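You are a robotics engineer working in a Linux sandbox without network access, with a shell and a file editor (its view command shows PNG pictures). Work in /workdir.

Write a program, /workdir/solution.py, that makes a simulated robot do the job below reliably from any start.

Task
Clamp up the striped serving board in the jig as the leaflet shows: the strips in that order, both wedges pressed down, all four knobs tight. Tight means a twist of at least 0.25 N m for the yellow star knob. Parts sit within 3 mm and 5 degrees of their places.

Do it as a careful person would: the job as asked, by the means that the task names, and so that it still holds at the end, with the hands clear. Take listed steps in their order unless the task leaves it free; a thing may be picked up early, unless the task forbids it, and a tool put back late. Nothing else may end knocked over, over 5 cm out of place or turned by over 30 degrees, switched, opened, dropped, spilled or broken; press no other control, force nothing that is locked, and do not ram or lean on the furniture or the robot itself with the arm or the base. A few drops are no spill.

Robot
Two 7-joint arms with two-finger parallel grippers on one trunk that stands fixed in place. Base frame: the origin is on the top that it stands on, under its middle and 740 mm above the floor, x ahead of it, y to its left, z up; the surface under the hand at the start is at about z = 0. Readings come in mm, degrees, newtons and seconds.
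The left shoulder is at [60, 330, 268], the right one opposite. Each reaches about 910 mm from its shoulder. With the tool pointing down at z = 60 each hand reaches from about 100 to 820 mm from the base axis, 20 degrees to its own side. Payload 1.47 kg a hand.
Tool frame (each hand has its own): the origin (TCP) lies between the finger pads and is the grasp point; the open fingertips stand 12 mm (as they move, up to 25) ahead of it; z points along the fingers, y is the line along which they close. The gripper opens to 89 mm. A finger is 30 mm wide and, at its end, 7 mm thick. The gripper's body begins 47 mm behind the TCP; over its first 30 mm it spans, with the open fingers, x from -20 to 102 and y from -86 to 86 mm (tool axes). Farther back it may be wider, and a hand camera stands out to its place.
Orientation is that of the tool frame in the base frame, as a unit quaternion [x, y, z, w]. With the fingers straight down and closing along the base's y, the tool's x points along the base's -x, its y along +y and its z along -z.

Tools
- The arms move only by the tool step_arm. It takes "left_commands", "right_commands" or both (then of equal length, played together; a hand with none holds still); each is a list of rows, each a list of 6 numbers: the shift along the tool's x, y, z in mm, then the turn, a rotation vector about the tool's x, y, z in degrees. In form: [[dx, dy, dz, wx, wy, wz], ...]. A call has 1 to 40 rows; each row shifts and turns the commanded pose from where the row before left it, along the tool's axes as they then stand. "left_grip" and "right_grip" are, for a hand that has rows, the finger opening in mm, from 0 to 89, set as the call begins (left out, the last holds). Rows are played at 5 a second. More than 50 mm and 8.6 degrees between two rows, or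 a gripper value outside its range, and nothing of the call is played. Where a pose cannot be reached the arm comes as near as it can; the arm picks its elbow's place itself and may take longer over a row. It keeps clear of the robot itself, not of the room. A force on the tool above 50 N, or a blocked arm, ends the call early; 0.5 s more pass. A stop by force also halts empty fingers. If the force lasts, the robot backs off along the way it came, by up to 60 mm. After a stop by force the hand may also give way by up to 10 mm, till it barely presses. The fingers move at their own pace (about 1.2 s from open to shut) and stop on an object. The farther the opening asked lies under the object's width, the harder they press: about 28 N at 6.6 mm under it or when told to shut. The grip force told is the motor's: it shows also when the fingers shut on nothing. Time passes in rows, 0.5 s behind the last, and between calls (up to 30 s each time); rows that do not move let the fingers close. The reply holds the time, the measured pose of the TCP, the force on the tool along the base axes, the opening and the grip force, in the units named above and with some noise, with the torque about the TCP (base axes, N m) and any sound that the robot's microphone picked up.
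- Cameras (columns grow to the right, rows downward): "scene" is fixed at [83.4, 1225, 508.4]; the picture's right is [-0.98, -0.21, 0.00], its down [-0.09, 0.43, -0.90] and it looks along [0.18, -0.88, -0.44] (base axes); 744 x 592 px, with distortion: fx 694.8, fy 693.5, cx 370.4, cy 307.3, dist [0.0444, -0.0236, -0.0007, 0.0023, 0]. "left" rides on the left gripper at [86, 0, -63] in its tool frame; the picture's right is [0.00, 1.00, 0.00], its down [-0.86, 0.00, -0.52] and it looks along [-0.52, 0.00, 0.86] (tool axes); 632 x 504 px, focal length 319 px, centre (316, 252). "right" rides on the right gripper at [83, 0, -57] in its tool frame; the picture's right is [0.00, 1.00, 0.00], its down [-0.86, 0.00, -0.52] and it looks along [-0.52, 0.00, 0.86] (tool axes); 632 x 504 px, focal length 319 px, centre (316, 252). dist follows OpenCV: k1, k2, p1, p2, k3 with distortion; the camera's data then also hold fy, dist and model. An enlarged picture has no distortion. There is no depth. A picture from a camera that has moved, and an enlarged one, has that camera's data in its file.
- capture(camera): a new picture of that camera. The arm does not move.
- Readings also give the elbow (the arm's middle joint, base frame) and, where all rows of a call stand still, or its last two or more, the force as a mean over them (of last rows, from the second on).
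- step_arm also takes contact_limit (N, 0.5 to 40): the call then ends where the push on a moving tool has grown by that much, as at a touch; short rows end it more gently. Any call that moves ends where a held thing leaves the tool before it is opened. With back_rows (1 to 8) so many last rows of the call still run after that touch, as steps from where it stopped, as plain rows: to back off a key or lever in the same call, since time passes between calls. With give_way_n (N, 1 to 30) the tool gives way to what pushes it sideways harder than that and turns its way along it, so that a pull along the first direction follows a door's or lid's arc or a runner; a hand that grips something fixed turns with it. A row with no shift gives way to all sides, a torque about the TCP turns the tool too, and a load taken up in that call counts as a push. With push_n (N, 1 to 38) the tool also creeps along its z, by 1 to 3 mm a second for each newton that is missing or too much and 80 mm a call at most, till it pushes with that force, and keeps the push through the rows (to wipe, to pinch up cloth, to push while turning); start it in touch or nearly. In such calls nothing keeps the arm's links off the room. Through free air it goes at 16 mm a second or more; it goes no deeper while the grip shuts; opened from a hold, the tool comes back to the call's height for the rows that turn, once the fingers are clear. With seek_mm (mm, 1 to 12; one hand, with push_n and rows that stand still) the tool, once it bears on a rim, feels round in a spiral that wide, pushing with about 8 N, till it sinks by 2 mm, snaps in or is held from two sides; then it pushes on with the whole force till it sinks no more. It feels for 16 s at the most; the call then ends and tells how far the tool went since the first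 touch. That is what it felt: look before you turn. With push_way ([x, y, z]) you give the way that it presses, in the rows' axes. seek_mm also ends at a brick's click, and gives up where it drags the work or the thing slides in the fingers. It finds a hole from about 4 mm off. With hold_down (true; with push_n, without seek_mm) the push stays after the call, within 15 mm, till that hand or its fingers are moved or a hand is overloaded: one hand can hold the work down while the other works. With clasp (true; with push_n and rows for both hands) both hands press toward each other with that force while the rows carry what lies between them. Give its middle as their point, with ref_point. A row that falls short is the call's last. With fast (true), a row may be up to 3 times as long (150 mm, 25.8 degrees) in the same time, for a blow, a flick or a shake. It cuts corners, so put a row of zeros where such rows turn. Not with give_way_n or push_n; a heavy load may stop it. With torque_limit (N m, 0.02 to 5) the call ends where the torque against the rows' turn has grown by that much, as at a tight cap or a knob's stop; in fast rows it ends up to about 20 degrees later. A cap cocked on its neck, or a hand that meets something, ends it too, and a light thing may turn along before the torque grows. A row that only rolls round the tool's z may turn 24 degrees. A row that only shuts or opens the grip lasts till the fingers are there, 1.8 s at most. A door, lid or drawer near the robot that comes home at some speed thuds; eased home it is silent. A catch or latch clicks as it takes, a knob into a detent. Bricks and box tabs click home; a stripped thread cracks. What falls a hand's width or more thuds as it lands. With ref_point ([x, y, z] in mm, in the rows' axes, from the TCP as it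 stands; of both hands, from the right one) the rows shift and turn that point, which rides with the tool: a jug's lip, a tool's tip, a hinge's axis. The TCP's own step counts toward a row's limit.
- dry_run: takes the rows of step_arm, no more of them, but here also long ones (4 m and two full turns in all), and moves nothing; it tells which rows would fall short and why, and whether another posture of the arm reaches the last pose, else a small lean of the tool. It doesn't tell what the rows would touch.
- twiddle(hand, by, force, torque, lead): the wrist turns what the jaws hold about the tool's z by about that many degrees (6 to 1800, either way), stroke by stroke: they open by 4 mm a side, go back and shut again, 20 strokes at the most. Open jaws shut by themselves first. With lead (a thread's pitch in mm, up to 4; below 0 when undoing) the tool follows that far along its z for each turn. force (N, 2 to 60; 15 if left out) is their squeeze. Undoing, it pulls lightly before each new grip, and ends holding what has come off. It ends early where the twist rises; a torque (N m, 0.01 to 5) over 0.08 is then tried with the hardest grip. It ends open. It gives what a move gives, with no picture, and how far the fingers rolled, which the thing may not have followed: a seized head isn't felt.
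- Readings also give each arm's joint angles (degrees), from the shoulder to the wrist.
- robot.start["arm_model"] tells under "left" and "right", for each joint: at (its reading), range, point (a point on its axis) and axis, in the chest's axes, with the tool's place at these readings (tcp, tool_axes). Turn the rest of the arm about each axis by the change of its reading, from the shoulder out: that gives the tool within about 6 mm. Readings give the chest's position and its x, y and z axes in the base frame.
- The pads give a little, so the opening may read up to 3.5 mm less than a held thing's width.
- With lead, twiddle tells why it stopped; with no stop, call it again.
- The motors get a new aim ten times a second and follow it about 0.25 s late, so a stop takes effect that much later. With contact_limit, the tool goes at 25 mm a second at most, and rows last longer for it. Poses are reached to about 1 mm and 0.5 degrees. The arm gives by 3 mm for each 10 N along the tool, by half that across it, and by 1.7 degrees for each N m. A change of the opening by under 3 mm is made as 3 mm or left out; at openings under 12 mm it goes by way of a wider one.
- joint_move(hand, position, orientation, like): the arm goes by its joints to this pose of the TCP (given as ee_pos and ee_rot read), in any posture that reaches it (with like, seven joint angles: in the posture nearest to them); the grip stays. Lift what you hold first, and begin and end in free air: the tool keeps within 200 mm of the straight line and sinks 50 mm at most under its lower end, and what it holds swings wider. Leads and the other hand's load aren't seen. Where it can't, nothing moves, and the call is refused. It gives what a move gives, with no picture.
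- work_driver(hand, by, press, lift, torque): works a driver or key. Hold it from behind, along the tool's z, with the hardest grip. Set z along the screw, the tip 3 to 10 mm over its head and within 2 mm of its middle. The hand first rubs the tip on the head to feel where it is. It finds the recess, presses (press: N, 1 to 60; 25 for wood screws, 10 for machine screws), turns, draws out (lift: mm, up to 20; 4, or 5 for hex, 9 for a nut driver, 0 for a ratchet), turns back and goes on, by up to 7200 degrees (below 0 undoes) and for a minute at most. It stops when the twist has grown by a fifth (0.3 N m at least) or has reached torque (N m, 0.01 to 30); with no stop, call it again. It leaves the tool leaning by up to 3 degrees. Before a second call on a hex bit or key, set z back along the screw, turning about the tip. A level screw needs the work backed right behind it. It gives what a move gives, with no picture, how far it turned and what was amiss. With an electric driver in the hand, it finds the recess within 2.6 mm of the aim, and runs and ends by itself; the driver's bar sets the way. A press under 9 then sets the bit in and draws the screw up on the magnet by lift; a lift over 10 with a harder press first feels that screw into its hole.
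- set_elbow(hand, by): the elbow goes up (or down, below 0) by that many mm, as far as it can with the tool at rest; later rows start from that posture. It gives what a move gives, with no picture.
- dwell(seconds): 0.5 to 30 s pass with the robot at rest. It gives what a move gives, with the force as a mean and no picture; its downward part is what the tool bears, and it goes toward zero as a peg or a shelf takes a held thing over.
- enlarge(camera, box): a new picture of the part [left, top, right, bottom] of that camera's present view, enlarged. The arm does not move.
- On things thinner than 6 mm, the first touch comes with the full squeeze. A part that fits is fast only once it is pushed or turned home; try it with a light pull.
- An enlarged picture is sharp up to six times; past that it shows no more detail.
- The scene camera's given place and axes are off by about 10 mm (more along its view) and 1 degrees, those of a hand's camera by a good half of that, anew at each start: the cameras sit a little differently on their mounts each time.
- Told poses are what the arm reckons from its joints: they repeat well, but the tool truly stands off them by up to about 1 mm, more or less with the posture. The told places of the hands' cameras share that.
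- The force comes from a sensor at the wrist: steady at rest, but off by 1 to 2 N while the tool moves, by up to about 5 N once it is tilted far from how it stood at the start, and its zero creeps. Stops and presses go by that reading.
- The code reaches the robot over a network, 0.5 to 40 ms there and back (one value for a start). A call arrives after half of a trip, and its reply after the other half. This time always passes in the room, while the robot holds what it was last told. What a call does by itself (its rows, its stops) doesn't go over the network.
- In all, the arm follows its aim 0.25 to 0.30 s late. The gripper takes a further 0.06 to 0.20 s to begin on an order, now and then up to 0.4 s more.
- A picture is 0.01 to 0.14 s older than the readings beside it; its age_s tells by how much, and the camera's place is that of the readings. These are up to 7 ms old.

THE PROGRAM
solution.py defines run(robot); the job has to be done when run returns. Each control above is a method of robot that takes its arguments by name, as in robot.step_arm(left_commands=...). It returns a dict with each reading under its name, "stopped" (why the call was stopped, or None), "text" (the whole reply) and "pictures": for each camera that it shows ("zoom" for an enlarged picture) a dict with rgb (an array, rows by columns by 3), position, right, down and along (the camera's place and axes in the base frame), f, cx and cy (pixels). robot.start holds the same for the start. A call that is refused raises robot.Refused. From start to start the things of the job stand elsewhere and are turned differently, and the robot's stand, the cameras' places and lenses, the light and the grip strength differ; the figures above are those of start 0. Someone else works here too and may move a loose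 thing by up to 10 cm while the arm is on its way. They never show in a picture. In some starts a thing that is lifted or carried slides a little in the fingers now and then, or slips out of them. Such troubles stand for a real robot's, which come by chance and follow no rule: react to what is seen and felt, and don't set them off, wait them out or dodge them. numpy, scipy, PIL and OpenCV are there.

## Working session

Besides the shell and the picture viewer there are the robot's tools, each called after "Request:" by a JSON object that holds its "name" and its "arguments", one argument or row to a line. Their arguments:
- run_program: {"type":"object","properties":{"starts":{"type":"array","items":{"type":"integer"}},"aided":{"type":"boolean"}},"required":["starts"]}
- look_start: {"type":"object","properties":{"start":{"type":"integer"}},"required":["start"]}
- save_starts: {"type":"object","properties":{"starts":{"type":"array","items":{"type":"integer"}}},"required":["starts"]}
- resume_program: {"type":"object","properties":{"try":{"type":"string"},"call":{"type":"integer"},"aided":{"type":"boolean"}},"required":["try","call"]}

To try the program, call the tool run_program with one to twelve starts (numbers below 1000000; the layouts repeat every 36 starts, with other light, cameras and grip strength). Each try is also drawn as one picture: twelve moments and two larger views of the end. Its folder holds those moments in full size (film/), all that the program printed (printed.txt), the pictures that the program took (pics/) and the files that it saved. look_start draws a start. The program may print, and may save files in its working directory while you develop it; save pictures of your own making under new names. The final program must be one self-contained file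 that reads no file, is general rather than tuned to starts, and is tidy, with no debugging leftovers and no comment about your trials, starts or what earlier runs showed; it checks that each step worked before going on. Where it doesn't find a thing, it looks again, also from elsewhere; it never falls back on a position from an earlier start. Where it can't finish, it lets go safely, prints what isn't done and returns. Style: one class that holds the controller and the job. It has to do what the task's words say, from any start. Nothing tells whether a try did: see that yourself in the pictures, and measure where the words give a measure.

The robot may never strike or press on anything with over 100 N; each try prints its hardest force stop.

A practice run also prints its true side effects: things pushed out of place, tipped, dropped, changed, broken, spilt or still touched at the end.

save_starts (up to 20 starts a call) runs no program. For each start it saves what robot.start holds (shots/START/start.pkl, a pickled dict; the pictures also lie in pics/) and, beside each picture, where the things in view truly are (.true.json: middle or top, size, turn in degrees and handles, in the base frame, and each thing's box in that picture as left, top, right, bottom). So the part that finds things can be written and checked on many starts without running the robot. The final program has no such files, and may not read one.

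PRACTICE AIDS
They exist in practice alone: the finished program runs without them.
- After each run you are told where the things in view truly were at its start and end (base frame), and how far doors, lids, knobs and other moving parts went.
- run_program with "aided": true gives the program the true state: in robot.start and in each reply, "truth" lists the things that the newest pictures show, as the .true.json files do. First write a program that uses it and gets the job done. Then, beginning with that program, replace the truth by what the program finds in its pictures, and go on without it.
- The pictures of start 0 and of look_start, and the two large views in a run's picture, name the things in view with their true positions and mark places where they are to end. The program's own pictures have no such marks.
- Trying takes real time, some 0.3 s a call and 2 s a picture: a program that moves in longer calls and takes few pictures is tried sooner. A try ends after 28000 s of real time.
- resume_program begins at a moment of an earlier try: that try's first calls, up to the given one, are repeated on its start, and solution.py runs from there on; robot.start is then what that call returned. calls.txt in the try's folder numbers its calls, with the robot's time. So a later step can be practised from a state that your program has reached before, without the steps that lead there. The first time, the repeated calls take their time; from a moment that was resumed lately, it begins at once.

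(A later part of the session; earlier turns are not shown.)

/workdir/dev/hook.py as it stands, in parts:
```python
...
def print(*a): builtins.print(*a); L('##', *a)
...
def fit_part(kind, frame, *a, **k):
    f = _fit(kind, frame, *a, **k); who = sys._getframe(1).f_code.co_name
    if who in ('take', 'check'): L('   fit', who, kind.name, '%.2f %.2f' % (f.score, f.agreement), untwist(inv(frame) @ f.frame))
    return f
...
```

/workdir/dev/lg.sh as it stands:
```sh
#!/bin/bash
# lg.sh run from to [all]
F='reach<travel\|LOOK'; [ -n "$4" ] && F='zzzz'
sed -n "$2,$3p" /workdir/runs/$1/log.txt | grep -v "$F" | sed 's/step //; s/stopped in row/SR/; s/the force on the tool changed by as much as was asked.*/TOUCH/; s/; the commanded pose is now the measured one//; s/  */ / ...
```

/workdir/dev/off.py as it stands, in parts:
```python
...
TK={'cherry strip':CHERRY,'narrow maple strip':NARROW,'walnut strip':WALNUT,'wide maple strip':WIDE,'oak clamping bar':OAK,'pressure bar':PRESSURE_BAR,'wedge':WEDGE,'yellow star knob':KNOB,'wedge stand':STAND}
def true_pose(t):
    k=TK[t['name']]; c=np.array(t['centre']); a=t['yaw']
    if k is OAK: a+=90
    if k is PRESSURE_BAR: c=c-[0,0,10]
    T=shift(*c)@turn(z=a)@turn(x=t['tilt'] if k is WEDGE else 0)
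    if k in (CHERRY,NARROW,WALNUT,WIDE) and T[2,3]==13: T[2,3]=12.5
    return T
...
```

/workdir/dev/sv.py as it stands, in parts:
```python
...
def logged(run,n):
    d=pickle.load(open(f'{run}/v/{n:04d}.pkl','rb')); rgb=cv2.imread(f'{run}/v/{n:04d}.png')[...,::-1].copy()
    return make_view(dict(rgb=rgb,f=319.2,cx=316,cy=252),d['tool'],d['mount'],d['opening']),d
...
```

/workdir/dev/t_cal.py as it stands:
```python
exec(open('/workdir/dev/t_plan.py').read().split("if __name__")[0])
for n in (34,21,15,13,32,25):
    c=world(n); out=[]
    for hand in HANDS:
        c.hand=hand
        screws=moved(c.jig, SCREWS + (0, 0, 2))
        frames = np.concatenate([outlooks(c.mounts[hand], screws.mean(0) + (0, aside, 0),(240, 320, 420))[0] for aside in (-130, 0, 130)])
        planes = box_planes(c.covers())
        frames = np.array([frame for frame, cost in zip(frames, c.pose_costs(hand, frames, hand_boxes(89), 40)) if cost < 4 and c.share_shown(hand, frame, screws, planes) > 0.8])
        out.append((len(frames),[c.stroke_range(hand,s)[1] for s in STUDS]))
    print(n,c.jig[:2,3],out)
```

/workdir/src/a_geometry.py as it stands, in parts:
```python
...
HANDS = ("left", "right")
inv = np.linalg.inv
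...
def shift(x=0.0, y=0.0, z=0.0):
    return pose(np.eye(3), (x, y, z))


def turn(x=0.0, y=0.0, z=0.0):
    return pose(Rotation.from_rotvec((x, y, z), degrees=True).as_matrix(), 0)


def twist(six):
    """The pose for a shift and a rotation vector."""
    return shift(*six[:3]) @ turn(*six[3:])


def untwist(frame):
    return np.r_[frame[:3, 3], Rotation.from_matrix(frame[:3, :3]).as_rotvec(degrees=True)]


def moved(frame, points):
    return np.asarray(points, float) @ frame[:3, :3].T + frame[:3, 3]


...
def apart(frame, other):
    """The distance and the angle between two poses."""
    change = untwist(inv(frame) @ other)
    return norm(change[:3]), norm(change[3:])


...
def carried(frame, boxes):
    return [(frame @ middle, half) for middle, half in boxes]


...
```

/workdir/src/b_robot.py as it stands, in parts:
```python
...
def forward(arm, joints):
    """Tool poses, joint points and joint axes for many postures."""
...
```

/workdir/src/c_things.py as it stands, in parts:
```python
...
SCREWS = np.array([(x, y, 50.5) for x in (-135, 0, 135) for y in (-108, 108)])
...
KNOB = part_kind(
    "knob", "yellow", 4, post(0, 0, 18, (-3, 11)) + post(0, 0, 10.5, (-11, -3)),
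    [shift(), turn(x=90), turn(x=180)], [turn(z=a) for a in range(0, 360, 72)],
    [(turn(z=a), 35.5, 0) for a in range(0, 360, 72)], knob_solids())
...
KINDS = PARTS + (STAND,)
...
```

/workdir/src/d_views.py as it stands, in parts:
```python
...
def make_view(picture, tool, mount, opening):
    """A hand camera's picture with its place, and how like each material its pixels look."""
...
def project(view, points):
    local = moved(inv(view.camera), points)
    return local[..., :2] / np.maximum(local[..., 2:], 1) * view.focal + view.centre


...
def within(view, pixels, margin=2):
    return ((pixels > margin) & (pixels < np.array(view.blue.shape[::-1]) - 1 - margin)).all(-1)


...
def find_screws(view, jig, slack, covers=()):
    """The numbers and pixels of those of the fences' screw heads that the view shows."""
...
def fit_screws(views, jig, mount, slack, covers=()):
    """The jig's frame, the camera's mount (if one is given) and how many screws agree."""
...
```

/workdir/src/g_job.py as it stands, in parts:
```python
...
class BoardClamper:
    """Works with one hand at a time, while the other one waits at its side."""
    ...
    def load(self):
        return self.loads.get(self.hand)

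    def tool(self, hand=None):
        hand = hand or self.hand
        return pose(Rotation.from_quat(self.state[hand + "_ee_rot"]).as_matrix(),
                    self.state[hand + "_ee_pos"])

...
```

```bash
cd /workdir; W=200 dev/lg.sh 023_start24 873 882 all; cat dev/sv.py; ls runs/023_start24/v | tail -8
```

```text
==== Starting a knob ((96,-108),) call 655
 plan ('knob',array([192.1,-83.1,11.3]),'right',0.4,'direct',array([ 0. ,-0. ,18.3,105.8,-145.6,-0. ]))
656 1150/1261 r grip<look_at<inspect<fetch 1 {'right_grip': 89.0} p [518.5,-175.7,156.6] F [0.2,0.1,0.3] T0.01 o 88.8 q [ 4 7 14 120 -2 52 -127] 
657 1152/1262 r join swing<travel<look_at<inspect 0 p [216.2,-93.9,114.4] F [0.1,0.3,0.5] T0.01 o 88.8 q [ 54 -26 0 162 6 45 -101] 
658 1153/1263 r reach<travel<look_at<inspect 2 p [217.4,-94.7,84.8] F [0.1,0.3,0.2] T0.02 o 88.8 q [ 54 -21 -1 164 8 37 -103] 
659 LOOK look_at inspect
660 1159/1267 r join swing<travel<look_at<inspect 0 p [176.0,-61.3,114.2] F [0.0,0.0,0.3] T0.01 o 88.8 q [ 65 -22 3 158 -3 46 131] 
661 1160/1268 r reach<travel<look_at<inspect 2 p [176.4,-61.2,84.7] F [0.4,0.6,0.5] T0.01 o 88.8 q [ 64 -17 4 160 -4 39 132] 
662 LOOK look_at inspect
 inspect wedg(183,-201,15) knob(86,196,11) knob(192,-82,21)
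"""sv.py run out cols scale n... : logged views with the model drawn in"""
exec(open('/workdir/dev/off.py').read())
def logged(run,n):
    d=pickle.load(open(f'{run}/v/{n:04d}.pkl','rb')); rgb=cv2.imread(f'{run}/v/{n:04d}.png')[...,::-1].copy()
    return make_view(dict(rgb=rgb,f=319.2,cx=316,cy=252),d['tool'],d['mount'],d['opening']),d
if __name__=='__main__':
    run,out,cols,sc=sys.argv[1],sys.argv[2],int(sys.argv[3]),float(sys.argv[4]); ims=[]
    ns=[int(a) for a in sys.argv[5:]] or sorted(int(f[-8:-4]) for f in glob.glob(run+'/v/*.pkl'))
    for n in ns:
        v,d=logged(run,n); P=[(KINDS[k],T) for k,T in d['loose']+d['placed']]
        if d['load']: P.append((KINDS[d['load'][0]],v.tool@d['load'][1]))
        im=draw(v,P,2)
        if d['jig'] is not None:
            for u in (project(v,moved(d['jig'],SCREWS))+.5)*2-.5: cv2.circle(im,tuple(int(x) for x in np.clip(u,-99,9999)),3,(255,0,255),-1)
        im=cv2.resize(im,None,fx=sc/2,fy=sc/2,interpolation=cv2.INTER_AREA); cv2.putText(im,f"{n} {d['who']}",(4,14),0,.5,(255,0,255)); ims.append(im)
    while len(ims)%cols: ims.append(ims[0]*0)
    cv2.imwrite(out,np.vstack([np.hstack(ims[i:i+cols]) for i in range(0,len(ims),cols)]))
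0638.pkl
0638.png
0659.pkl
0659.png
0662.pkl
0662.png
0673.pkl
0673.png
```

```bash
cd /workdir; python3 dev/sv.py runs/023_start24 /tmp/a.jpg 3 0.8 659 662 673; python3 - <<'E'
import pickle
d=pickle.load(open('/workdir/runs/023_start24/v/0659.pkl','rb')); print([ (t['name'],t['centre'],t['yaw']) for t in d['truth'] if 'knob' in t['name']])
E
```

```text
[('yellow star knob', [194.0, -81.0, 11.0], -115.0), ('yellow star knob', [86.0, 195.0, 11.0], -136.0), ('yellow star knob', [309.0, -131.0, 82.0], 159.0)]
```

View /tmp/a.jpg

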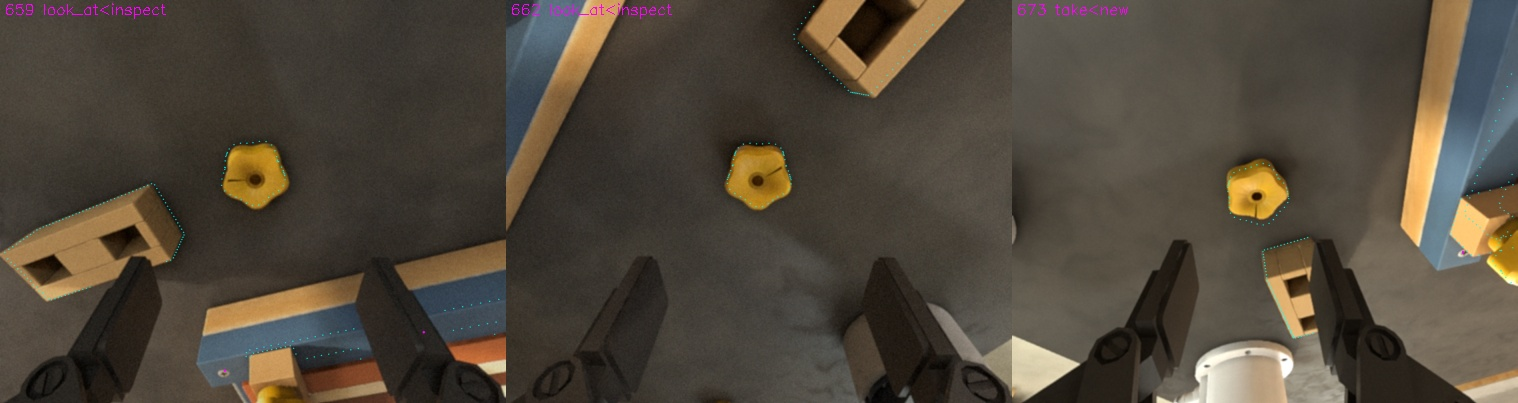

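```bash
cd /workdir; cat > dev/t_acc.py <<'E'
"""t_acc.py run... : single-view fits started at the truth, for inspect/take views: error in base and camera axes"""
exec(open('/workdir/dev/sv.py').read().split("if __name__")[0])
for run in sys.argv[1:]:
    rows={h:[] for h in HANDS}
    for f in sorted(glob.glob(run+'/v/*.pkl')):
        d=pickle.load(open(f,'rb'))
        if not ('inspect' in d['who'] or 'take' in d['who']): continue
        n=int(f[-8:-4]); v,d=logged(run,n)
        for t in d['truth']:
            if t['name'] not in ('yellow star knob','wedge') or t['centre'][2]>12: continue
            k=TK[t['name']]; T=true_pose(t)
            if apart(v.camera,T)[0]>230 or not within(v,project(v,T[:3,3]),60): continue
            if k is KNOB: fit=max((fit_part(k,T@turn(z=a),[v],[],6) for a in (0,18,36,54)),key=lambda f:f.score)
            else: fit=fit_part(k,T,[v],[],6)
            e=fit.frame[:3,3]-T[:3,3]
            if fit.score>0.6: rows[d['hand']].append((n,k.name,fit.score,e,e@v.tool[:3,:3]))
    for h in HANDS:
        if rows[h]:
            E=np.array([r[4] for r in rows[h]]); print(run[-10:],h,len(E),'tool-axes mean',E.mean(0),'sd',E.std(0),'score %.2f'%np.mean([r[2] for r in rows[h]]))
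    if len(sys.argv)==2:
        for h in HANDS:
            for r in rows[h]: print(h,*r)
E
python3 dev/t_acc.py runs/023_start24 | tail -22;  python3 dev/t_acc.py runs/023_start{0,3,6,16,21,25,34}; grep calibrate runs/023_start24/log.txt | grep array
```

```text
23_start24 right 20 tool-axes mean [-1.64  0.67  0.15] sd [1.53 1.74 0.83] score 0.87
left 673 knob 0.9164286016880954 [-1.33 -0.07  0.01] [-0.63 -1.17 -0.07]
right 308 wedge 0.9187409449585348 [ 0.36 -0.3   0.01] [-0.29 -0.09 -0.36]
right 312 wedge 0.7831871025162629 [-1.46 -4.82 -0.04] [-3.39  3.15  2.  ]
right 361 wedge 0.7944541395285912 [-0.5  -0.75 -0.12] [-0.42 -0.81 -0.03]
right 363 wedge 0.8273152764243006 [-3.97  0.13 -0.05] [-3.9  -0.13  0.74]
right 366 wedge 0.8996421030824843 [-4.88  1.4   0.08] [-4.29 -0.44  2.67]
right 382 wedge 0.9260188776300265 [-1.13 -2.11 -0.12] [-1.22 -2.04 -0.33]
right 384 wedge 0.806470433473721 [-0.99 -0.23 -0.08] [ 0.97  0.3  -0.09]
right 387 wedge 0.751800271372193 [-0.61 -0.65 -0.08] [ 0.56 -0.63 -0.29]
right 444 wedge 0.8410974354190869 [-2.96 -2.17 -0.16] [-2.82  2.18 -0.87]
right 444 knob 0.8896331494785196 [-2.02 -1.95  0.01] [-1.89  1.96 -0.71]
right 446 wedge 0.9452761255779764 [-1.09 -2.77 -0.07] [-2.72 -1.09  0.55]
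right 450 wedge 0.9584125312764766 [ 0.44 -0.94 -0.09] [-0.42 -0.94 -0.19]
right 535 knob 0.8640284415742394 [-1.27 -4.68  0.01] [-3.43  3.41 -0.31]
right 581 knob 0.9041889504474039 [ 0.65 -0.02  0.06] [-0.5  -0.34 -0.25]
right 581 knob 0.8765286757945744 [ 0.04 -0.72  0.08] [ 0.33 -0.65  0.03]
right 584 knob 0.8612517742226653 [-2.74 -2.92 -0.01] [-2.69  2.92  0.51]
right 587 knob 0.9038453369925982 [-1.99 -2.44  0.24] [-2.04  2.4   0.01]
right 587 knob 0.8303342669230125 [-2.78 -3.46  0.01] [-2.87  3.37  0.34]
right 659 knob 0.9287798485812431 [ 0.28 -1.58  0.13] [-1.01 -1.23 -0.23]
right 662 knob 0.9322507260739055 [-2.23 -0.3   0.11] [-0.83  2.08 -0.2 ]
023_start0 left 23 tool-axes mean [-0.67  0.12 -0.13] sd [0.37 0.47 0.27] score 0.91
023_start0 right 19 tool-axes mean [-0.29 -0.06  0.14] sd [0.48 0.36 0.21] score 0.89
023_start3 left 17 tool-axes mean [-0.63 -0.96 -0.09] sd [0.69 0.95 0.38] score 0.90
023_start3 right 1 tool-axes mean [-0.1   1.01 -0.11] sd [0. 0. 0.] score 0.92
023_start6 left 3 tool-axes mean [-0.6   0.55  0.39] sd [0.64 0.37 0.25] score 0.78
023_start6 right 31 tool-axes mean [ 0.07 -0.13 -0.01] sd [0.58 0.68 0.23] score 0.89
23_start16 left 6 tool-axes mean [-0.28  0.17  0.04] sd [0.28 0.17 0.12] score 0.88
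23_start16 right 15 tool-axes mean [-0.27 -0.23  0.03] sd [0.44 0.34 0.11] score 0.89
23_start21 left 18 tool-axes mean [0.88 0.64 0.2 ] sd [0.41 0.63 0.39] score 0.87
23_start21 right 7 tool-axes mean [-0.38 -0.19 -0.09] sd [0.32 0.48 0.17] score 0.87
23_start25 left 5 tool-axes mean [-0.75  0.32 -0.12] sd [0.38 0.51 0.31] score 0.89
23_start25 right 19 tool-axes mean [-0.71  0.18 -0.09] sd [0.36 0.62 0.2 ] score 0.90
23_start34 left 26 tool-axes mean [-0.02 -0.02  0.13] sd [0.44 0.3  0.22] score 0.89
23_start34 right 5 tool-axes mean [ 0.21 -0.35  0.14] sd [0.65 0.35 0.36] score 0.81
   calibrate (array([ 83. ,   2.7, -65.3, -24.4, -23. ,  87.7]), array([434.7, -58.3,   0. ,   0. ,   0. ,  77.8]))
   calibrate (array([ 86.1,  -0.3, -69.1, -23.6, -25.1,  87.8]), array([432.3, -59.5,   0. ,   0. ,   0. ,  77.6]))
```

```bash
cd /workdir; grep -n 'LOOK\|calibrate (' runs/023_start24/log.txt | head -24 | cut -c1-60 | tr '\n' ';'; cat > dev/t_recal.py <<'E'
exec(open('/workdir/dev/sv.py').read().split("if __name__")[0])
def calviews(run,hand):
    st=pickle.load(open(glob.glob(run+'/state_0.pkl')[0],'rb'))['start']; pic=st['pictures'][hand]; V=[]
    for f in sorted(glob.glob(run+'/v/*.pkl')):
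        d=pickle.load(open(f,'rb')); n=int(f[-8:-4])
        if d['hand']!=hand: continue
        if V and not np.allclose(d['mount'],m0): return V,m0,d['mount'],D,pic
        m0=d['mount']; rgb=cv2.imread(f[:-3]+'png')[...,::-1].copy()
        v=make_view(dict(pic,rgb=rgb),d['tool'],m0,d['opening']); v.n=n; V.append(v); D=d
if __name__=='__main__':
  run=sys.argv[1]
  for hand in HANDS:
    V,m0,m1,d,pic=calviews(run,hand); jig=d['jig']; m=m0
    t=[t for t in d['truth'] if t['name']=='clamping jig'][0]; print(hand,'f',pic['f'],'truth',t['centre'],t['yaw'],'told',untwist(m0),'start jig',untwist(jig))
    for slack in (18,8,4,4):
        jig,m,ag=fit_screws(V,jig,m,slack); print(slack,ag,untwist(inv(m0)@m),untwist(jig)[[0,1,5]])
    for v in V:
        nums,px=find_screws(v,jig,4); print(v.n,np.int32(v.camera[:3,3]),v.camera[:3,2],'yaw %.0f'%np.degrees(np.arctan2(v.tool[1,0],v.tool[0,0])),nums,(project(v,moved(jig,SCREWS[nums]))-px).round(1).ravel())
E
python3 dev/t_recal.py runs/023_start24
```

```text
15:14 LOOK look_at look_over;17:16 LOOK look_at look_over;20:19 LOOK calibrate new;23:22 LOOK calibrate new;26:25 LOOK calibrate new;29:28 LOOK calibrate new;31:30 LOOK calibrate new;32:   calibrate (array([ 83. ,   2.7, -65.3, -24.4, -23. ,  ;40:38 LOOK look_at look_over;43:41 LOOK calibrate new;46:44 LOOK calibrate new;49:47 LOOK calibrate new;51:49 LOOK calibrate new;54:52 LOOK calibrate new;55:   calibrate (array([ 86.1,  -0.3, -69.1, -23.6, -25.1,  ;61:55 LOOK look_at inspect;67:59 LOOK take new;78:67 LOOK hover fetch;82:70 LOOK look_at refind_jig;103:87 LOOK look_at check;109:89 LOOK look_at inspect;111:91 LOOK look_at inspect;116:94 LOOK take new;127:102 LOOK hover fetch;left f 319.2 truth [435.0, -59.0, 40.0] 78.0 told [ 85.2   -1.1  -63.6  -24.4  -24.28  87.53]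 start jig [425.  -60.    0.    0.    0.   77.5]
18 27 [ 3.79  2.71 -0.33  0.76  0.78  0.27] [434.63 -58.37  77.75]
8 32 [ 3.81  2.79 -0.35  0.78  0.78  0.27] [434.69 -58.34  77.76]
4 32 [ 3.81  2.79 -0.35  0.78  0.78  0.27] [434.69 -58.34  77.76]
4 32 [ 3.81  2.79 -0.35  0.78  0.78  0.27] [434.69 -58.34  77.76]
14 [382 130 507] [ 0.01 -0.18 -0.98] yaw 90 [0, 1, 2, 3, 4, 5] [ 0.   0.2 -0.1  0.5 -0.  -0.1  0.2  0.1 -0.4 -0.1 -0.2 -0.2]
16 [333 299 508] [ 0.01 -0.18 -0.98] yaw 90 [3, 5] [-0.   0.7 -0.4  0.4]
19 [ 422 -266  282] [-0.01  0.43 -0.9 ] yaw -90 [0, 1, 3, 5] [ 0.3 -0.1 -0.1  0.5  0.2 -0.1  0.2  0.3]
22 [515 233 432] [-0.18 -0.28 -0.94] yaw -120 [2, 3, 4, 5] [-0.4 -0.4 -0.7 -0.1 -0.3 -0.4 -0.2 -0.2]
25 [238 -62 433] [ 0.34 -0.01 -0.94] yaw 0 [0, 1, 2, 3, 4, 5] [ 0.3 -0.4  0.1 -0.7  0.2 -0.6  0.1 -0.7  0.2 -0.5  0.1 -0.6]
28 [543   4 255] [-0.55 -0.34 -0.77] yaw 30 [0, 1, 2, 3, 5] [-0.6 -0.1 -0.   0.4  0.   0.1 -0.5  0.1 -0.1  0.2]
30 [218 -44 404] [ 0.55  0.33 -0.76] yaw -150 [0, 2, 3, 4, 5] [0.2 0.1 0.3 0.2 0.6 0.4 0.1 0.3 0.4 0. ]
right f 319.2 truth [435.0, -59.0, 40.0] 78.0 told [ 86.73   0.32 -63.03 -24.44 -24.33  87.52] start jig [434.69 -58.34   0.     0.     0.    77.76]
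18 30 [-0.68  3.63 -4.86  0.05 -0.98 -0.04] [432.29 -59.53  77.65]
8 30 [-0.62  3.64 -4.86  0.05 -0.99 -0.04] [432.3  -59.53  77.65]
4 30 [-0.62  3.64 -4.86  0.05 -0.99 -0.04] [432.3  -59.53  77.65]
4 30 [-0.62  3.64 -4.86  0.05 -0.99 -0.04] [432.3  -59.53  77.65]
38 [ 315 -415  512] [ 0.11  0.16 -0.98] yaw -120 [0, 1, 2, 3] [ 0.2 -0.3  0.3 -0.7  0.   0.5  0.4 -0.2]
41 [502 190 257] [-0.34 -0.57 -0.75] yaw 60 [2, 3, 4, 5] [ 0.2  0.4  0.2 -0.3 -0.1  0.3 -0.4 -0.1]
44 [ 361 -312  346] [ 0.15  0.29 -0.95] yaw 60 [0, 1, 2, 3, 4] [ 0.6 -0.1  0.3 -0.2  0.8 -0.1  0.9  0.4  1.4  0.1]
47 [315   1 457] [ 0.39  0.2  -0.9 ] yaw -150 [0, 2, 3, 4, 5] [ 0.2 -0.3 -0.2  0.1 -0.1  0.  -0.4  0.5  0.1 -0.2]
49 [ 641 -176  407] [-0.56  0.34 -0.75] yaw -30 [0, 1, 2, 3, 4, 5] [ 0.2 -0.7 -0.1 -0.6 -0.1 -0.4 -0.3 -0.4  0.1  0.   0.1 -0.1]
52 [246 -57 436] [ 0.33  0.02 -0.95] yaw 0 [0, 1, 2, 3, 4, 5] [-0.8  0.7 -0.8  0.2 -0.6  0.6 -0.8  0.2 -0.6  0.2 -1.1  0.3]
```

```bash
cd /workdir; cat > dev/t_all.py <<'E'
"""mount from all jig views of a run (jig still), with per-view tool errors"""
exec(open('/workdir/dev/t_recal.py').read().split("if __name__")[0])
def bundle(V,F,jig,m,sig=(0.5,0.06)):
    n=len(V)
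    def res(p):
        J=jig@shift(*p[:2])@turn(z=p[2]); M=m@twist(p[3:9]); out=[]
        for i,(v,(nums,px)) in enumerate(zip(V,F)):
            v.camera=v.tool@twist(p[9+6*i:15+6*i])@M
            out.append((project(v,moved(J,SCREWS[nums]))-px).ravel()/0.2)
        return np.concatenate(out+[p[:9]/(30,30,10,8,8,8,1,1,1),p[9:]/np.tile(np.repeat(sig,3),n)])
    r=least_squares(res,np.zeros(9+6*n),loss='soft_l1',f_scale=2); p=r.x
    C=np.linalg.inv(r.jac.T@r.jac)
    return jig@shift(*p[:2])@turn(z=p[2]),m@twist(p[3:9]),np.sqrt(np.diag(C))[:9],p[9:].reshape(-1,6)
if __name__=='__main__':
 for run in sys.argv[1:]:
  for hand in HANDS:
    V,m0,m1,d,pic=calviews(run,hand); jig=d['jig']; m=m0
    for slack in (18,8,4): jig,m,ag=fit_screws(V,jig,m,slack)
    tj=[t for t in d['truth'] if t['name']=='clamping jig'][0]
    print(run[-8:],hand,'truth',tj['centre'][:2],'\n  plain ',untwist(inv(m0)@m),untwist(jig)[[0,1,5]])
    F=[find_screws(v,jig,4) for v in V]
    J,M,sd,e=bundle(V,F,jig,m0); print('  bundle',untwist(inv(m0)@M),untwist(J)[[0,1,5]],'sd',sd[3:])
    W=[]
    for f in sorted(glob.glob(run+'/v/*.pkl')):
        d=pickle.load(open(f,'rb')); n=int(f[-8:-4])
        t=[t for t in d['truth'] if t['name']=='clamping jig']
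        if d['hand']!=hand or n<=V[-1].n or not t or t[0]['centre']!=tj['centre'] or not any(w in d['who'] for w in ('hover','check','refind','inspect')): continue
        v=make_view(dict(pic,rgb=cv2.imread(f[:-3]+'png')[...,::-1].copy()),d['tool'],m,d['opening'])
        cov=[b for k,T in d['loose']+d['placed'] for b in carried(T,KINDS[k].boxes)]+(carried(v.tool@d['load'][1],KINDS[d['load'][0]].boxes) if d['load'] else [])
        fs=find_screws(v,jig,6,cov)
        if len(fs[0])>=2 and len(W)<22: W.append(v); F.append(fs)
    J,M,sd,e=bundle(V+W,F,jig,m0); print('  all%3d'%len(W),untwist(inv(m0)@M),untwist(J)[[0,1,5]],'sd',sd[3:],'per view rms',e.std(0))
E
OMP_NUM_THREADS=1 python3 dev/t_all.py runs/023_start{24,3,0,21}
```

```text
Traceback (most recent call last):
  File "/workdir/dev/t_all.py", line 2, in <module>
    exec(open('/workdir/dev/t_recal.py').read().split("if __name__")[0])
    ~~~~^^^^^^^^^^^^^^^^^^^^^^^^^^^^^^^^^^^^^^^^^^^^^^^^^^^^^^^^^^^^^^^^
  File "<string>", line 1
    exec(open('/workdir/dev/sv.py').read().split("
                                                 ^
SyntaxError: unterminated string literal (detected at line 1)
```

```bash
cd /workdir; sed -i "s/\.split(\"if __name__\")\[0\]/.rsplit(\"\\\\nif __name__\",1)[0]/" dev/t_all.py dev/t_recal.py dev/t_acc.py dev/t_pick.py dev/t_cal.py; head -2 dev/t_all.py | tail -1; OMP_NUM_THREADS=1 python3 dev/t_all.py runs/023_start{24,3,0,21}
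```

```text
exec(open('/workdir/dev/t_recal.py').read().rsplit("\nif __name__",1)[0])
_start24 left truth [435.0, -59.0] 
  plain  [ 3.81  2.79 -0.35  0.78  0.78  0.27] [434.69 -58.34  77.76]
  bundle [ 4.72  1.93 -0.3   0.66  0.65  0.24] [434.66 -58.42  77.75] sd [0.47 0.38 0.25 0.05 0.06 0.09]
  all  9 [ 4.89  2.28 -0.54  0.72  0.62  0.25] [434.6  -58.38  77.73] sd [0.34 0.25 0.16 0.03 0.05 0.07] per view rms [0.21 0.17 0.23 0.03 0.03 0.02]
_start24 right truth [435.0, -59.0] 
  plain  [-0.62  3.64 -4.86  0.05 -0.99 -0.04] [432.3  -59.53  77.65]
  bundle [-1.4   2.78 -5.14 -0.06 -0.9  -0.06] [432.51 -59.23  77.71] sd [0.51 0.45 0.26 0.06 0.07 0.09]
  all 22 [-0.91  1.27 -5.38 -0.31 -0.98 -0.17] [432.97 -59.    77.77] sd [0.18 0.18 0.12 0.03 0.03 0.05] per view rms [0.5  0.35 0.36 0.08 0.08 0.06]
3_start3 left truth [387.0, 150.0] 
  plain  [ 0.38 -6.99  6.4   0.25  0.64 -0.17] [387.18 150.13  90.03]
  bundle [ 0.78 -7.03  6.85  0.28  0.58 -0.2 ] [386.91 150.19  90.09] sd [0.45 0.41 0.28 0.05 0.05 0.09]
  all 22 [ 1.76 -7.1   6.97  0.33  0.5  -0.13] [387.03 149.9   89.93] sd [0.17 0.15 0.11 0.03 0.03 0.05] per view rms [0.45 0.28 0.46 0.05 0.06 0.07]
3_start3 right truth [387.0, 150.0] 
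  plain  [-3.15 -1.31  4.41  0.41  0.12 -0.62] [386.5  150.33 -89.86]
  bundle [-2.86 -1.15  4.56  0.43  0.07 -0.4 ] [386.59 150.3  -90.08] sd [0.43 0.34 0.26 0.05 0.06 0.1 ]
  all  7 [-2.73 -0.88  4.56  0.46  0.02 -0.5 ] [386.66 150.36 -90.02] sd [0.29 0.26 0.17 0.03 0.04 0.08] per view rms [0.3  0.23 0.23 0.05 0.03 0.05]
3_start0 left truth [387.0, 200.0] 
  plain  [-8.79  1.8   8.93  0.3   0.25 -0.1 ] [387.08 200.03  89.95]
  bundle [-9.    1.29  8.98  0.23  0.29 -0.11] [387.14 199.98  89.96] sd [0.39 0.37 0.25 0.05 0.05 0.08]
  all 22 [-8.78  1.46  9.04  0.25  0.26 -0.19] [387.12 199.96  90.03] sd [0.17 0.16 0.11 0.03 0.03 0.05] per view rms [0.18 0.21 0.25 0.03 0.03 0.04]
3_start0 right truth [387.0, 200.0] 
  plain  [ -0.67  -1.42 -20.73   0.2    0.43  -0.04] [387.1  199.99 -90.1 ]
  bundle [ -0.46  -1.43 -20.87   0.19   0.4   -0.14] [386.94 199.98 -90.01] sd [0.4  0.38 0.26 0.05 0.05 0.08]
  all 14 [ -0.44  -1.3  -20.96   0.22   0.38  -0.18] [386.93 200.02 -90.02] sd [0.2  0.19 0.13 0.03 0.03 0.05] per view rms [0.17 0.17 0.19 0.03 0.02 0.05]
_start21 left truth [387.0, 250.0] 
  plain  [-1.2  -1.32  1.92 -0.71 -1.14  0.61] [386.31 249.76  89.93]
  bundle [-2.28 -0.01  1.53 -0.54 -0.99  0.59] [386.24 249.84  89.95] sd [0.37 0.37 0.26 0.05 0.05 0.08]
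  all 22 [-2.35  0.16  1.78 -0.54 -0.99  0.61] [386.49 249.95  89.97] sd [0.16 0.15 0.11 0.02 0.03 0.04] per view rms [0.39 0.3  0.27 0.03 0.03 0.06]
_start21 right truth [387.0, 250.0] 
  plain  [ 0.66 -2.69  2.55  0.01  0.45  0.44] [386.72 250.27 -89.93]
  bundle [ 0.81 -2.93  2.95 -0.03  0.43  0.46] [386.61 250.13 -89.95] sd [0.34 0.36 0.26 0.05 0.04 0.08]
  all  6 [ 1.13 -2.74  3.1  -0.03  0.38  0.48] [386.53 250.2  -89.96] sd [0.27 0.26 0.18 0.04 0.04 0.07] per view rms [0.23 0.2  0.32 0.04 0.04 0.04]
```

```bash
cd /workdir; cat > dev/t_dq.py <<'E'
"""do joint zero errors explain the per-view misses?"""
exec(open('/workdir/dev/t_all.py').read().rsplit("\nif __name__",1)[0])
import re
class Fake:
    Refused=ValueError
    def __init__(s,st): s.start=st
def joints_at(run):
    Q={}; last={}
    for l in open(run+'/log.txt'):
        m=re.match(r'(\d+) \d+/\d+ ([lr]) .* q \[([^\]]*)\]',l)
        if m: last[m[2]]=np.array(m[3].split(),float)
        m=re.match(r'(\d+) LOOK',l)
        if m: Q[int(m[1])]=dict(last)
    return Q
def fitq(V,F,jig,m,arm,sq=0.1,sig=(0.15,0.02)):
    n=len(V); A=[]
    for v in V:
        T,P,X=forward(arm,v.q); R=v.tool[:3,:3]
        A.append(np.r_[(np.radians(np.cross(X[0],T[0,:3,3]-P[0]))@R).T,(X[0]@R).T])
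    def res(p):
        J=jig@shift(*p[:2])@turn(z=p[2]); M=m@twist(p[3:9]); out=[]
        for i,(v,(nums,px)) in enumerate(zip(V,F)):
            v.camera=v.tool@twist(A[i]@p[9:16]+p[16+6*i:22+6*i])@M
            out.append((project(v,moved(J,SCREWS[nums]))-px).ravel()/0.2)
        return np.concatenate(out+[p[:9]/(30,30,10,10,10,10,1,1,1),p[9:16]/sq,p[16:]/np.tile(np.repeat(sig,3),n)])
    r=least_squares(res,np.zeros(16+6*n),loss='soft_l1',f_scale=2); p=r.x
    return jig@shift(*p[:2])@turn(z=p[2]),m@twist(p[3:9]),p[9:16],r.cost,p[16:].reshape(-1,6).std(0)
if __name__=='__main__':
 for run in sys.argv[1:]:
  c=BoardClamper(Fake(pickle.load(open(run+'/state_0.pkl','rb'))['start'])); Q=joints_at(run)
  for hand in HANDS:
    V,m0,m1,d,pic=calviews(run,hand); jig=d['jig']; m=m0
    for slack in (18,8,4): jig,m,ag=fit_screws(V,jig,m,slack)
    tj=[t for t in d['truth'] if t['name']=='clamping jig'][0]; F=[find_screws(v,jig,4) for v in V]; W=[]
    for f in sorted(glob.glob(run+'/v/*.pkl')):
        d=pickle.load(open(f,'rb')); n=int(f[-8:-4]); t=[t for t in d['truth'] if t['name']=='clamping jig']
        if d['hand']!=hand or n<=V[-1].n or not t or t[0]['centre']!=tj['centre'] or not any(w in d['who'] for w in ('hover','check','refind','inspect')): continue
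        v=make_view(dict(pic,rgb=cv2.imread(f[:-3]+'png')[...,::-1].copy()),d['tool'],m,d['opening']); v.n=n
        cov=[b for k,T in d['loose']+d['placed'] for b in carried(T,KINDS[k].boxes)]+(carried(v.tool@d['load'][1],KINDS[d['load'][0]].boxes) if d['load'] else [])
        fs=find_screws(v,jig,6,cov)
        if len(fs[0])>=2 and len(W)<18: W.append(v); F.append(fs)
    for v in V+W: v.q=Q[v.n][hand[0]]
    print(run[-8:],hand,tj['centre'][:2])
    for name,VV,sq in (('cal',V,.1),('all',V+W,1e-4),('all',V+W,.1)):
        J,M,dq,cost,e=fitq(VV,F,jig,m0,c.arms[hand],sq); print('  ',name,'cost %.0f'%cost,untwist(inv(m0)@M),untwist(J)[[0,1,5]],'dq',dq)
E
OMP_NUM_THREADS=1 python3 dev/t_dq.py runs/023_start{24,3}
```

```text
_start24 left [435.0, -59.0]
   cal cost 28 [ 4.37  2.06 -0.07  0.68  0.7   0.24] [434.61 -57.97  77.8 ] dq [-0.02 -0.04 -0.01 -0.    0.01  0.06  0.  ]
   all cost 88 [ 4.74  2.36 -0.52  0.73  0.64  0.27] [434.61 -58.34  77.71] dq [-0. -0.  0. -0.  0.  0.  0.]
   all cost 81 [ 4.71  1.93 -0.02  0.68  0.65  0.28] [434.38 -58.65  77.67] dq [-0.02 -0.09  0.06  0.03  0.01  0.01 -0.  ]
_start24 right [435.0, -59.0]
   cal cost 18 [-1.82  1.41 -3.61 -0.12 -0.83 -0.17] [434.14 -58.82  77.75] dq [ 0.   -0.21 -0.1  -0.02  0.01 -0.09  0.  ]
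   all cost 333 [-0.86  1.51 -5.4  -0.26 -0.96 -0.08] [432.7  -59.09  77.7 ] dq [-0. -0. -0. -0. -0. -0.  0.]
   all cost 136 [-1.29  0.77 -3.32 -0.18 -0.87 -0.16] [434.5  -58.53  77.77] dq [ 0.01 -0.26 -0.07 -0.02  0.   -0.09 -0.02]
3_start3 left [387.0, 150.0]
   cal cost 41 [ 1.37 -7.07  6.86  0.3   0.54 -0.08] [386.66 150.62  90.1 ] dq [-0.02 -0.03 -0.14  0.03  0.08  0.07 -0.01]
   all cost 311 [ 1.87 -7.04  6.91  0.36  0.48 -0.14] [387.15 149.97  89.93] dq [-0.  0. -0.  0.  0.  0.  0.]
   all cost 153 [ 2.01 -7.06  7.03  0.32  0.46 -0.09] [386.71 150.35  90.05] dq [ 0.   -0.01 -0.16 -0.    0.11  0.09 -0.01]
3_start3 right [387.0, 150.0]
   cal cost 42 [-2.82 -0.85  4.15  0.46  0.06 -0.56] [386.76 149.51 -90.05] dq [ 0.01  0.04 -0.12 -0.01  0.06  0.05 -0.01]
   all cost 103 [-2.97 -0.94  4.49  0.46  0.08 -0.62] [386.62 150.36 -89.89] dq [ 0.  0. -0.  0.  0.  0.  0.]
   all cost 93 [-3.13 -0.51  4.08  0.5   0.09 -0.59] [386.6  149.77 -90.  ] dq [ 0.01  0.06 -0.07 -0.01  0.05  0.05  0.  ]
```

```bash
cd /workdir; for r in 21 34; do n=$(grep -n '## Starting a knob' runs/023_start$r/log.txt | head -1 | cut -d: -f1); echo START $r; W=220 dev/lg.sh 023_start$r $((n-10)) $((n+6)) all; done
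```

```text
START 21
595 LOOK take new
 fit take knob 0.86 0.89 [-0.4 -1.1 0.2 0. 0.1 1.4]
596 1036/997 r reach<take<fetch<start_knob 2 p [93.7,152.2,70.7] F [-0.4,0.6,-0.6] T0.02 o 52.8 q [ 83 18 2 119 0 46 140] 
597 1037/998 r feel<take<fetch<start_knob 4 {'contact': 6} p [93.7,152.1,56.7] F [-0.5,0.7,-0.6] T0.02 o 52.8 q [ 83 20 2 120 0 43 140] 
598 1040/1000 r feel<take<fetch<start_knob 14 {'contact': 6} p [92.5,151.2,30.3] F [-0.4,0.6,-0.5] T0.02 o 52.8 q [ 83 23 2 121 0 39 140] 
 feel -1.0
599 1042/1002 r grip<take<fetch<start_knob 1 {'right_grip': 27.5} p [92.4,151.2,30.5] F [-0.4,0.6,-0.5] T0.02 o 36.5 q [ 83 23 2 121 0 39 140] 
 take [ 0.2 -0. 21.5 105.8 145.6 0. ]
600 EXC the part slipped out of the fingers
600 1044/1003 r reach<rise<fetch<start_knob 3 p [92.7,151.6,85.8] F [-0.4,0.7,-0.8] T0.01 o 27.2 q [ 83 16 2 120 0 47 140] SR 3 (right hand): the held thing left the tool 
## Starting a knob: the part slipped out of the fingers.
601 1044/1004 r grip<recover 1 {'right_grip': 35.2} p [92.7,151.6,85.8] F [-0.4,0.6,-0.8] T0.01 o 35.2 q [ 83 16 2 120 0 47 140] 
602 1046/1005 r recover 3 p [95.0,154.7,150.1] F [-0.5,0.6,-0.8] T0.02 o 35.2 q [ 82 11 3 115 0 57 140] 
603 1048/1006 r grip<look_at<look_over<scan 1 {'right_grip': 89.0} p [95.0,154.8,150.0] F [-0.5,0.6,-0.7] T0.02 o 89.0 q [ 82 11 3 115 0 57 140] 
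## Looking from elsewhere: there is no way there.
## Looking from elsewhere: there is no way there.
## Looking from elsewhere: there is no way there.
START 34
672 LOOK take new
 fit take knob 0.71 0.78 [-0.1 -0.2 -0. 0. 0. 0.1]
673 1211/1356 r reach<take<fetch<start_knob 2 p [171.2,252.3,70.4] F [0.4,0.5,-0.2] T0.04 o 52.9 q [ 68 26 6 123 -38 0 -146] 
674 1212/1356 r feel<take<fetch<start_knob 5 {'contact': 6} p [171.7,251.6,55.4] F [0.4,0.1,-0.2] T0.05 o 52.9 q [ 71 28 2 123 -40 -1 -144] 
675 1216/1358 r feel<take<fetch<start_knob 14 {'contact': 6} p [171.4,251.3,30.0] F [0.4,0.1,0.0] T0.05 o 52.9 q [ 75 32 -2 122 -42 -5 -141] 
 feel -0.4
676 1218/1359 r grip<take<fetch<start_knob 1 {'right_grip': 27.5} p [171.4,251.4,30.2] F [0.4,0.2,0.2] T0.05 o 35.6 q [ 75 32 -2 122 -42 -5 -141] 
 take [ -0.4 0. 22.3 -0. -150. -0. ]
677 EXC the part slipped out of the fingers
677 1219/1360 r reach<rise<fetch<start_knob 3 p [171.0,251.8,85.2] F [0.4,0.0,-0.4] T0.05 o 27.5 q [ 65 23 9 124 -34 2 -150] SR 3 (right hand): the held thing left the tool 
## Starting a knob: the part slipped out of the fingers.
678 1220/1361 r grip<recover 1 {'right_grip': 35.5} p [171.0,251.8,85.1] F [0.4,0.0,0.1] T0.04 o 35.6 q [ 65 23 9 124 -34 2 -150] 
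679 1221/1362 r recover 3 p [170.6,251.9,150.2] F [0.4,0.3,-0.1] T0.04 o 35.6 q [ 53 16 23 124 -25 11 -159] 
680 1223/1362 r grip<look_at<look_over<scan 1 {'right_grip': 89.0} p [170.8,251.9,150.0] F [0.4,0.4,-0.2] T0.04 o 88.8 q [ 54 16 23 124 -25 11 -159] 
## Looking from elsewhere: there is no way there.
## Looking from elsewhere: there is no way there.
## Looking from elsewhere: there is no way there.
```

```bash
cd /workdir; n=$(grep -n '## Starting a knob' runs/023_start3/log.txt | head -1 | cut -d: -f1); W=170 dev/lg.sh 023_start3 $((n-28)) $((n+22)) | grep -v 'join\|feel<'; echo START 6;  n=$(grep -n '## Starting a knob' runs/023_start6/log.txt | head -1 | cut -d: -f1); W=250 dev/lg.sh 023_start6 $((n-12)) $((n+8)) all; sed -n "$((n+9)),\$p" runs/023_start6/log.txt | grep '##\|plan\|====' | head -12 | cut -c1-170
```

```text
 inspect wedg(210,25,15) knob(161,312,11) knob(56,155,11) knob(157,119,20)
 plan ('knob',array([157. ,118.6,20. ]),'right',23.1,array([190. ,150.8,11. ]),array([ -0. ,-0. ,-18.3,-0. ,0. ,-36. ]))
500 910/875 r grip<take<fetch<start_knob 1 {'right_grip': 52.5} p [-96.5,-665.7,499.5] F [0.1,0.0,0.0] T0.01 o 52.3 q [-109 -11 -4 83 0 108 0] 
 fit take knob 0.84 0.87 [ 2.8 0.5 -0.4 0.4 0.2 2.7]
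507 922/882 r reach<take<fetch<start_knob 2 p [147.6,122.8,77.8] F [0.1,-0.2,0.0] T0.02 o 52.3 q [ 54 14 28 128 -24 42 -127] 
 feel -0.1
510 928/886 r grip<take<fetch<start_knob 1 {'right_grip': 27.5} p [150.7,118.3,37.9] F [0.2,-0.1,0.4] T0.01 o 36.7 q [ 55 19 25 129 -29 36 -122] 
 take [-0.9 -0. 18.2 -0. -0.1 36. ]
511 930/888 r reach<rise<fetch<start_knob 3 p [150.3,118.7,92.7] F [0.2,-0.2,-0.2] T0.00 o 36.7 q [ 52 11 30 128 -21 43 -129] 
 feel 15.4
## Starting a knob: something lies in the way.
515 938/898 r recover 4 p [190.7,151.5,150.3] F [0.2,-0.2,-0.2] T0.01 o 36.7 q [ 74 10 0 117 0 51 -15] 
 feel 15.2
## Starting a knob: something lies in the way.
519 947/907 r recover 4 p [190.5,182.5,149.9] F [0.2,0.0,-0.3] T0.00 o 36.5 q [ 73 15 2 110 0 53 -7] 
 feel 15.2
## Starting a knob: something lies in the way.
524 960/923 r recover 4 p [190.2,181.2,150.2] F [0.1,-0.1,-0.4] T0.01 o 36.5 q [ 71 15 4 110 -1 54 -30] 
## Starting a knob: there is no way there.
525 962/926 r recover 2 p [190.5,180.7,180.4] F [0.2,-0.2,-0.4] T0.01 o 36.5 q [ 70 13 5 108 -1 58 -31] 
## Starting a knob: there is no way there.
526 964/929 r recover 2 p [190.8,180.9,210.1] F [0.2,-0.1,-0.5] T0.00 o 36.5 q [ 70 11 5 105 -1 62 -31] 
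## Starting a knob: there is no way there.
527 966/932 r recover 2 p [190.9,180.7,235.9] F [0.0,0.1,-0.2] T0.01 o 36.5 q [ 70 10 5 102 -1 66 -31] right hand out of reach,approached as far as the arm can: row 1 (ro
## Starting a knob: there is no way there.
## Not done: starting a knob; running a knob down; running a knob down; starting a knob; running a knob down; starting a knob; running a knob down; running a knob down; p
START 6
640 1178/1273 l join swing<travel<travel<take 0 p [153.0,699.5,460.4] F [0.0,0.2,0.3] T-0.01 o 52.8 q [-70 -13 -4 92 0 101 -33] 
641 1180/1273 l join swing<travel<travel<take 0 p [369.7,562.3,418.6] F [-0.2,0.1,0.2] T-0.02 o 52.8 q [-34 -15 -2 101 0 94 -68] 
642 1182/1275 l join swing<travel<travel<take 0 p [447.5,318.2,374.8] F [-0.3,0.1,0.1] T-0.02 o 52.8 q [ 3 -16 -1 110 0 86 -104] 
643 1184/1275 l join swing<travel<travel<take 0 p [349.3,80.8,330.5] F [-0.1,0.4,0.3] T-0.02 o 52.8 q [ 40 -19 0 119 0 79 -139] 
644 1185/1276 l join swing<travel<travel<take 0 p [316.3,-121.2,209.0] F [-0.6,-0.1,0.1] T0.00 o 52.8 q [ 50 0 13 124 -16 40 -145] 
645 1188/1277 l join swing<travel<travel<take 0 p [53.3,-236.9,84.9] F [-0.1,0.0,0.0] T-0.01 o 52.8 q [ 77 20 8 130 -33 0 -152] 
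646 LOOK take new
 fit take knob 0.74 0.80 [1.1 0.2 0. 0. 0. 2.5]
647 1188/1279 l reach<take<fetch<start_knob 2 p [53.4,-237.7,82.8] F [-0.2,0.1,0.1] T-0.01 o 52.8 q [ 79 20 6 129 -34 0 -150] left hand out of reach,approached as far as the arm can: row 1 (row 1: the arm would meet the robot's body; short by 12.0 mm
648 1189/1279 l reach<take<fetch<start_knob 2 p [53.5,-237.9,82.0] F [-0.2,0.4,0.0] T0.00 o 52.8 q [ 79 20 6 129 -34 0 -150] left hand out of reach,approached as far as the arm can: row 1 (row 1: the arm would meet the robot's body; short by 12.0 mm 
649 1190/1279 l reach<take<fetch<start_knob 2 p [53.5,-237.9,82.0] F [-0.1,0.4,0.0] T-0.01 o 52.8 q [ 79 20 6 129 -34 0 -150] left hand out of reach,approached as far as the arm can: row 1 (row 1: the arm would meet the robot's body; short by 12.0 mm
650 1191/1280 l reach<take<fetch<start_knob 2 p [52.7,-236.6,84.9] F [-0.5,0.4,0.0] T0.01 o 52.8 q [ 78 20 7 130 -34 0 -151] 
## Starting a knob: the arm fell short.
651 1192/1281 l grip<recover 1 {'left_grip': 60.8} p [52.8,-236.7,85.3] F [-0.2,0.1,0.2] T0.00 o 60.7 q [ 78 20 7 130 -34 0 -151] 
652 1193/1281 l recover 3 p [53.2,-236.2,149.4] F [-0.3,0.2,-0.1] T0.00 o 60.7 q [ 62 11 26 130 -21 9 -162] 
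653 1195/1282 l grip<look_at<look_over<scan 1 {'left_grip': 89.0} p [53.4,-236.3,149.4] F [-0.3,0.2,0.0] T0.00 o 88.8 q [ 62 12 26 130 -21 9 -162] 
654 1196/1283 l join swing<travel<travel<look_at 0 p [296.7,-114.0,231.2] F [-0.2,-0.2,-0.1] T0.00 o 88.8 q [ 47 -3 17 124 -10 44 -151] 
655 1198/1284 l join swing<travel<travel<look_at 0 p [350.6,80.1,330.1] F [0.2,-0.1,-0.2] T-0.02 o 88.8 q [ 40 -18 0 119 0 79 -139] 
656 1200/1285 l join swing<travel<travel<look_at 0 p [94.8,-158.1,286.6] F [-0.2,0.2,0.0] T-0.02 o 88.8 q [ 84 -4 3 114 -5 61 -149] 
657 LOOK look_at look_over
 plan ('knob',array([ 52.5,-248.3,11. ]),'left',inf,'direct',array([ 0. ,0. ,18.3,180. ,0. ,0. ]))
   plan ('knob', array([  52.4, -247.9,   11. ]), 'left', 21.2, array([190. , -29.4,  11. ]), array([-10.6,  -7.7,  22.8, -46.7, 143.6,  12.5]))
## Starting a knob: there is no way there.
   plan ('knob', array([  52.4, -247.9,   11. ]), 'left', 21.3, array([190. ,   0.6,  11. ]), array([-12.3,   8.9,  26.2,  46.7, 143.6, -12.5]))
## Starting a knob: there is no way there.
   plan ('knob', array([  52.4, -247.9,   11. ]), 'right', 21.9, array([190. , -29.4,  11. ]), array([-15.1,  -0. ,  26.2,   0. , 150. ,   0. ]))
   plan ('knob', array([190. , -29.4,  11. ]), 'right', 0.0, 'direct', array([ -0. ,   0. ,  18.3, 171.2,  55.6,   0. ]))
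   plan ('knob', array([192. , -12.8,  10.6]), 'right', 0.0, 'direct', array([ -0. ,  -0. ,  18.3,   0. , 180. ,   0. ]))
==== Running a knob down ((96, 108),) call 727
==== Running a knob down ((96, -108),) call 763
==== Pressing a wedge again (-50,) call 777
==== Pressing a wedge again (50,) call 783
==== Tightening a knob ((-96, -108),) call 790
```

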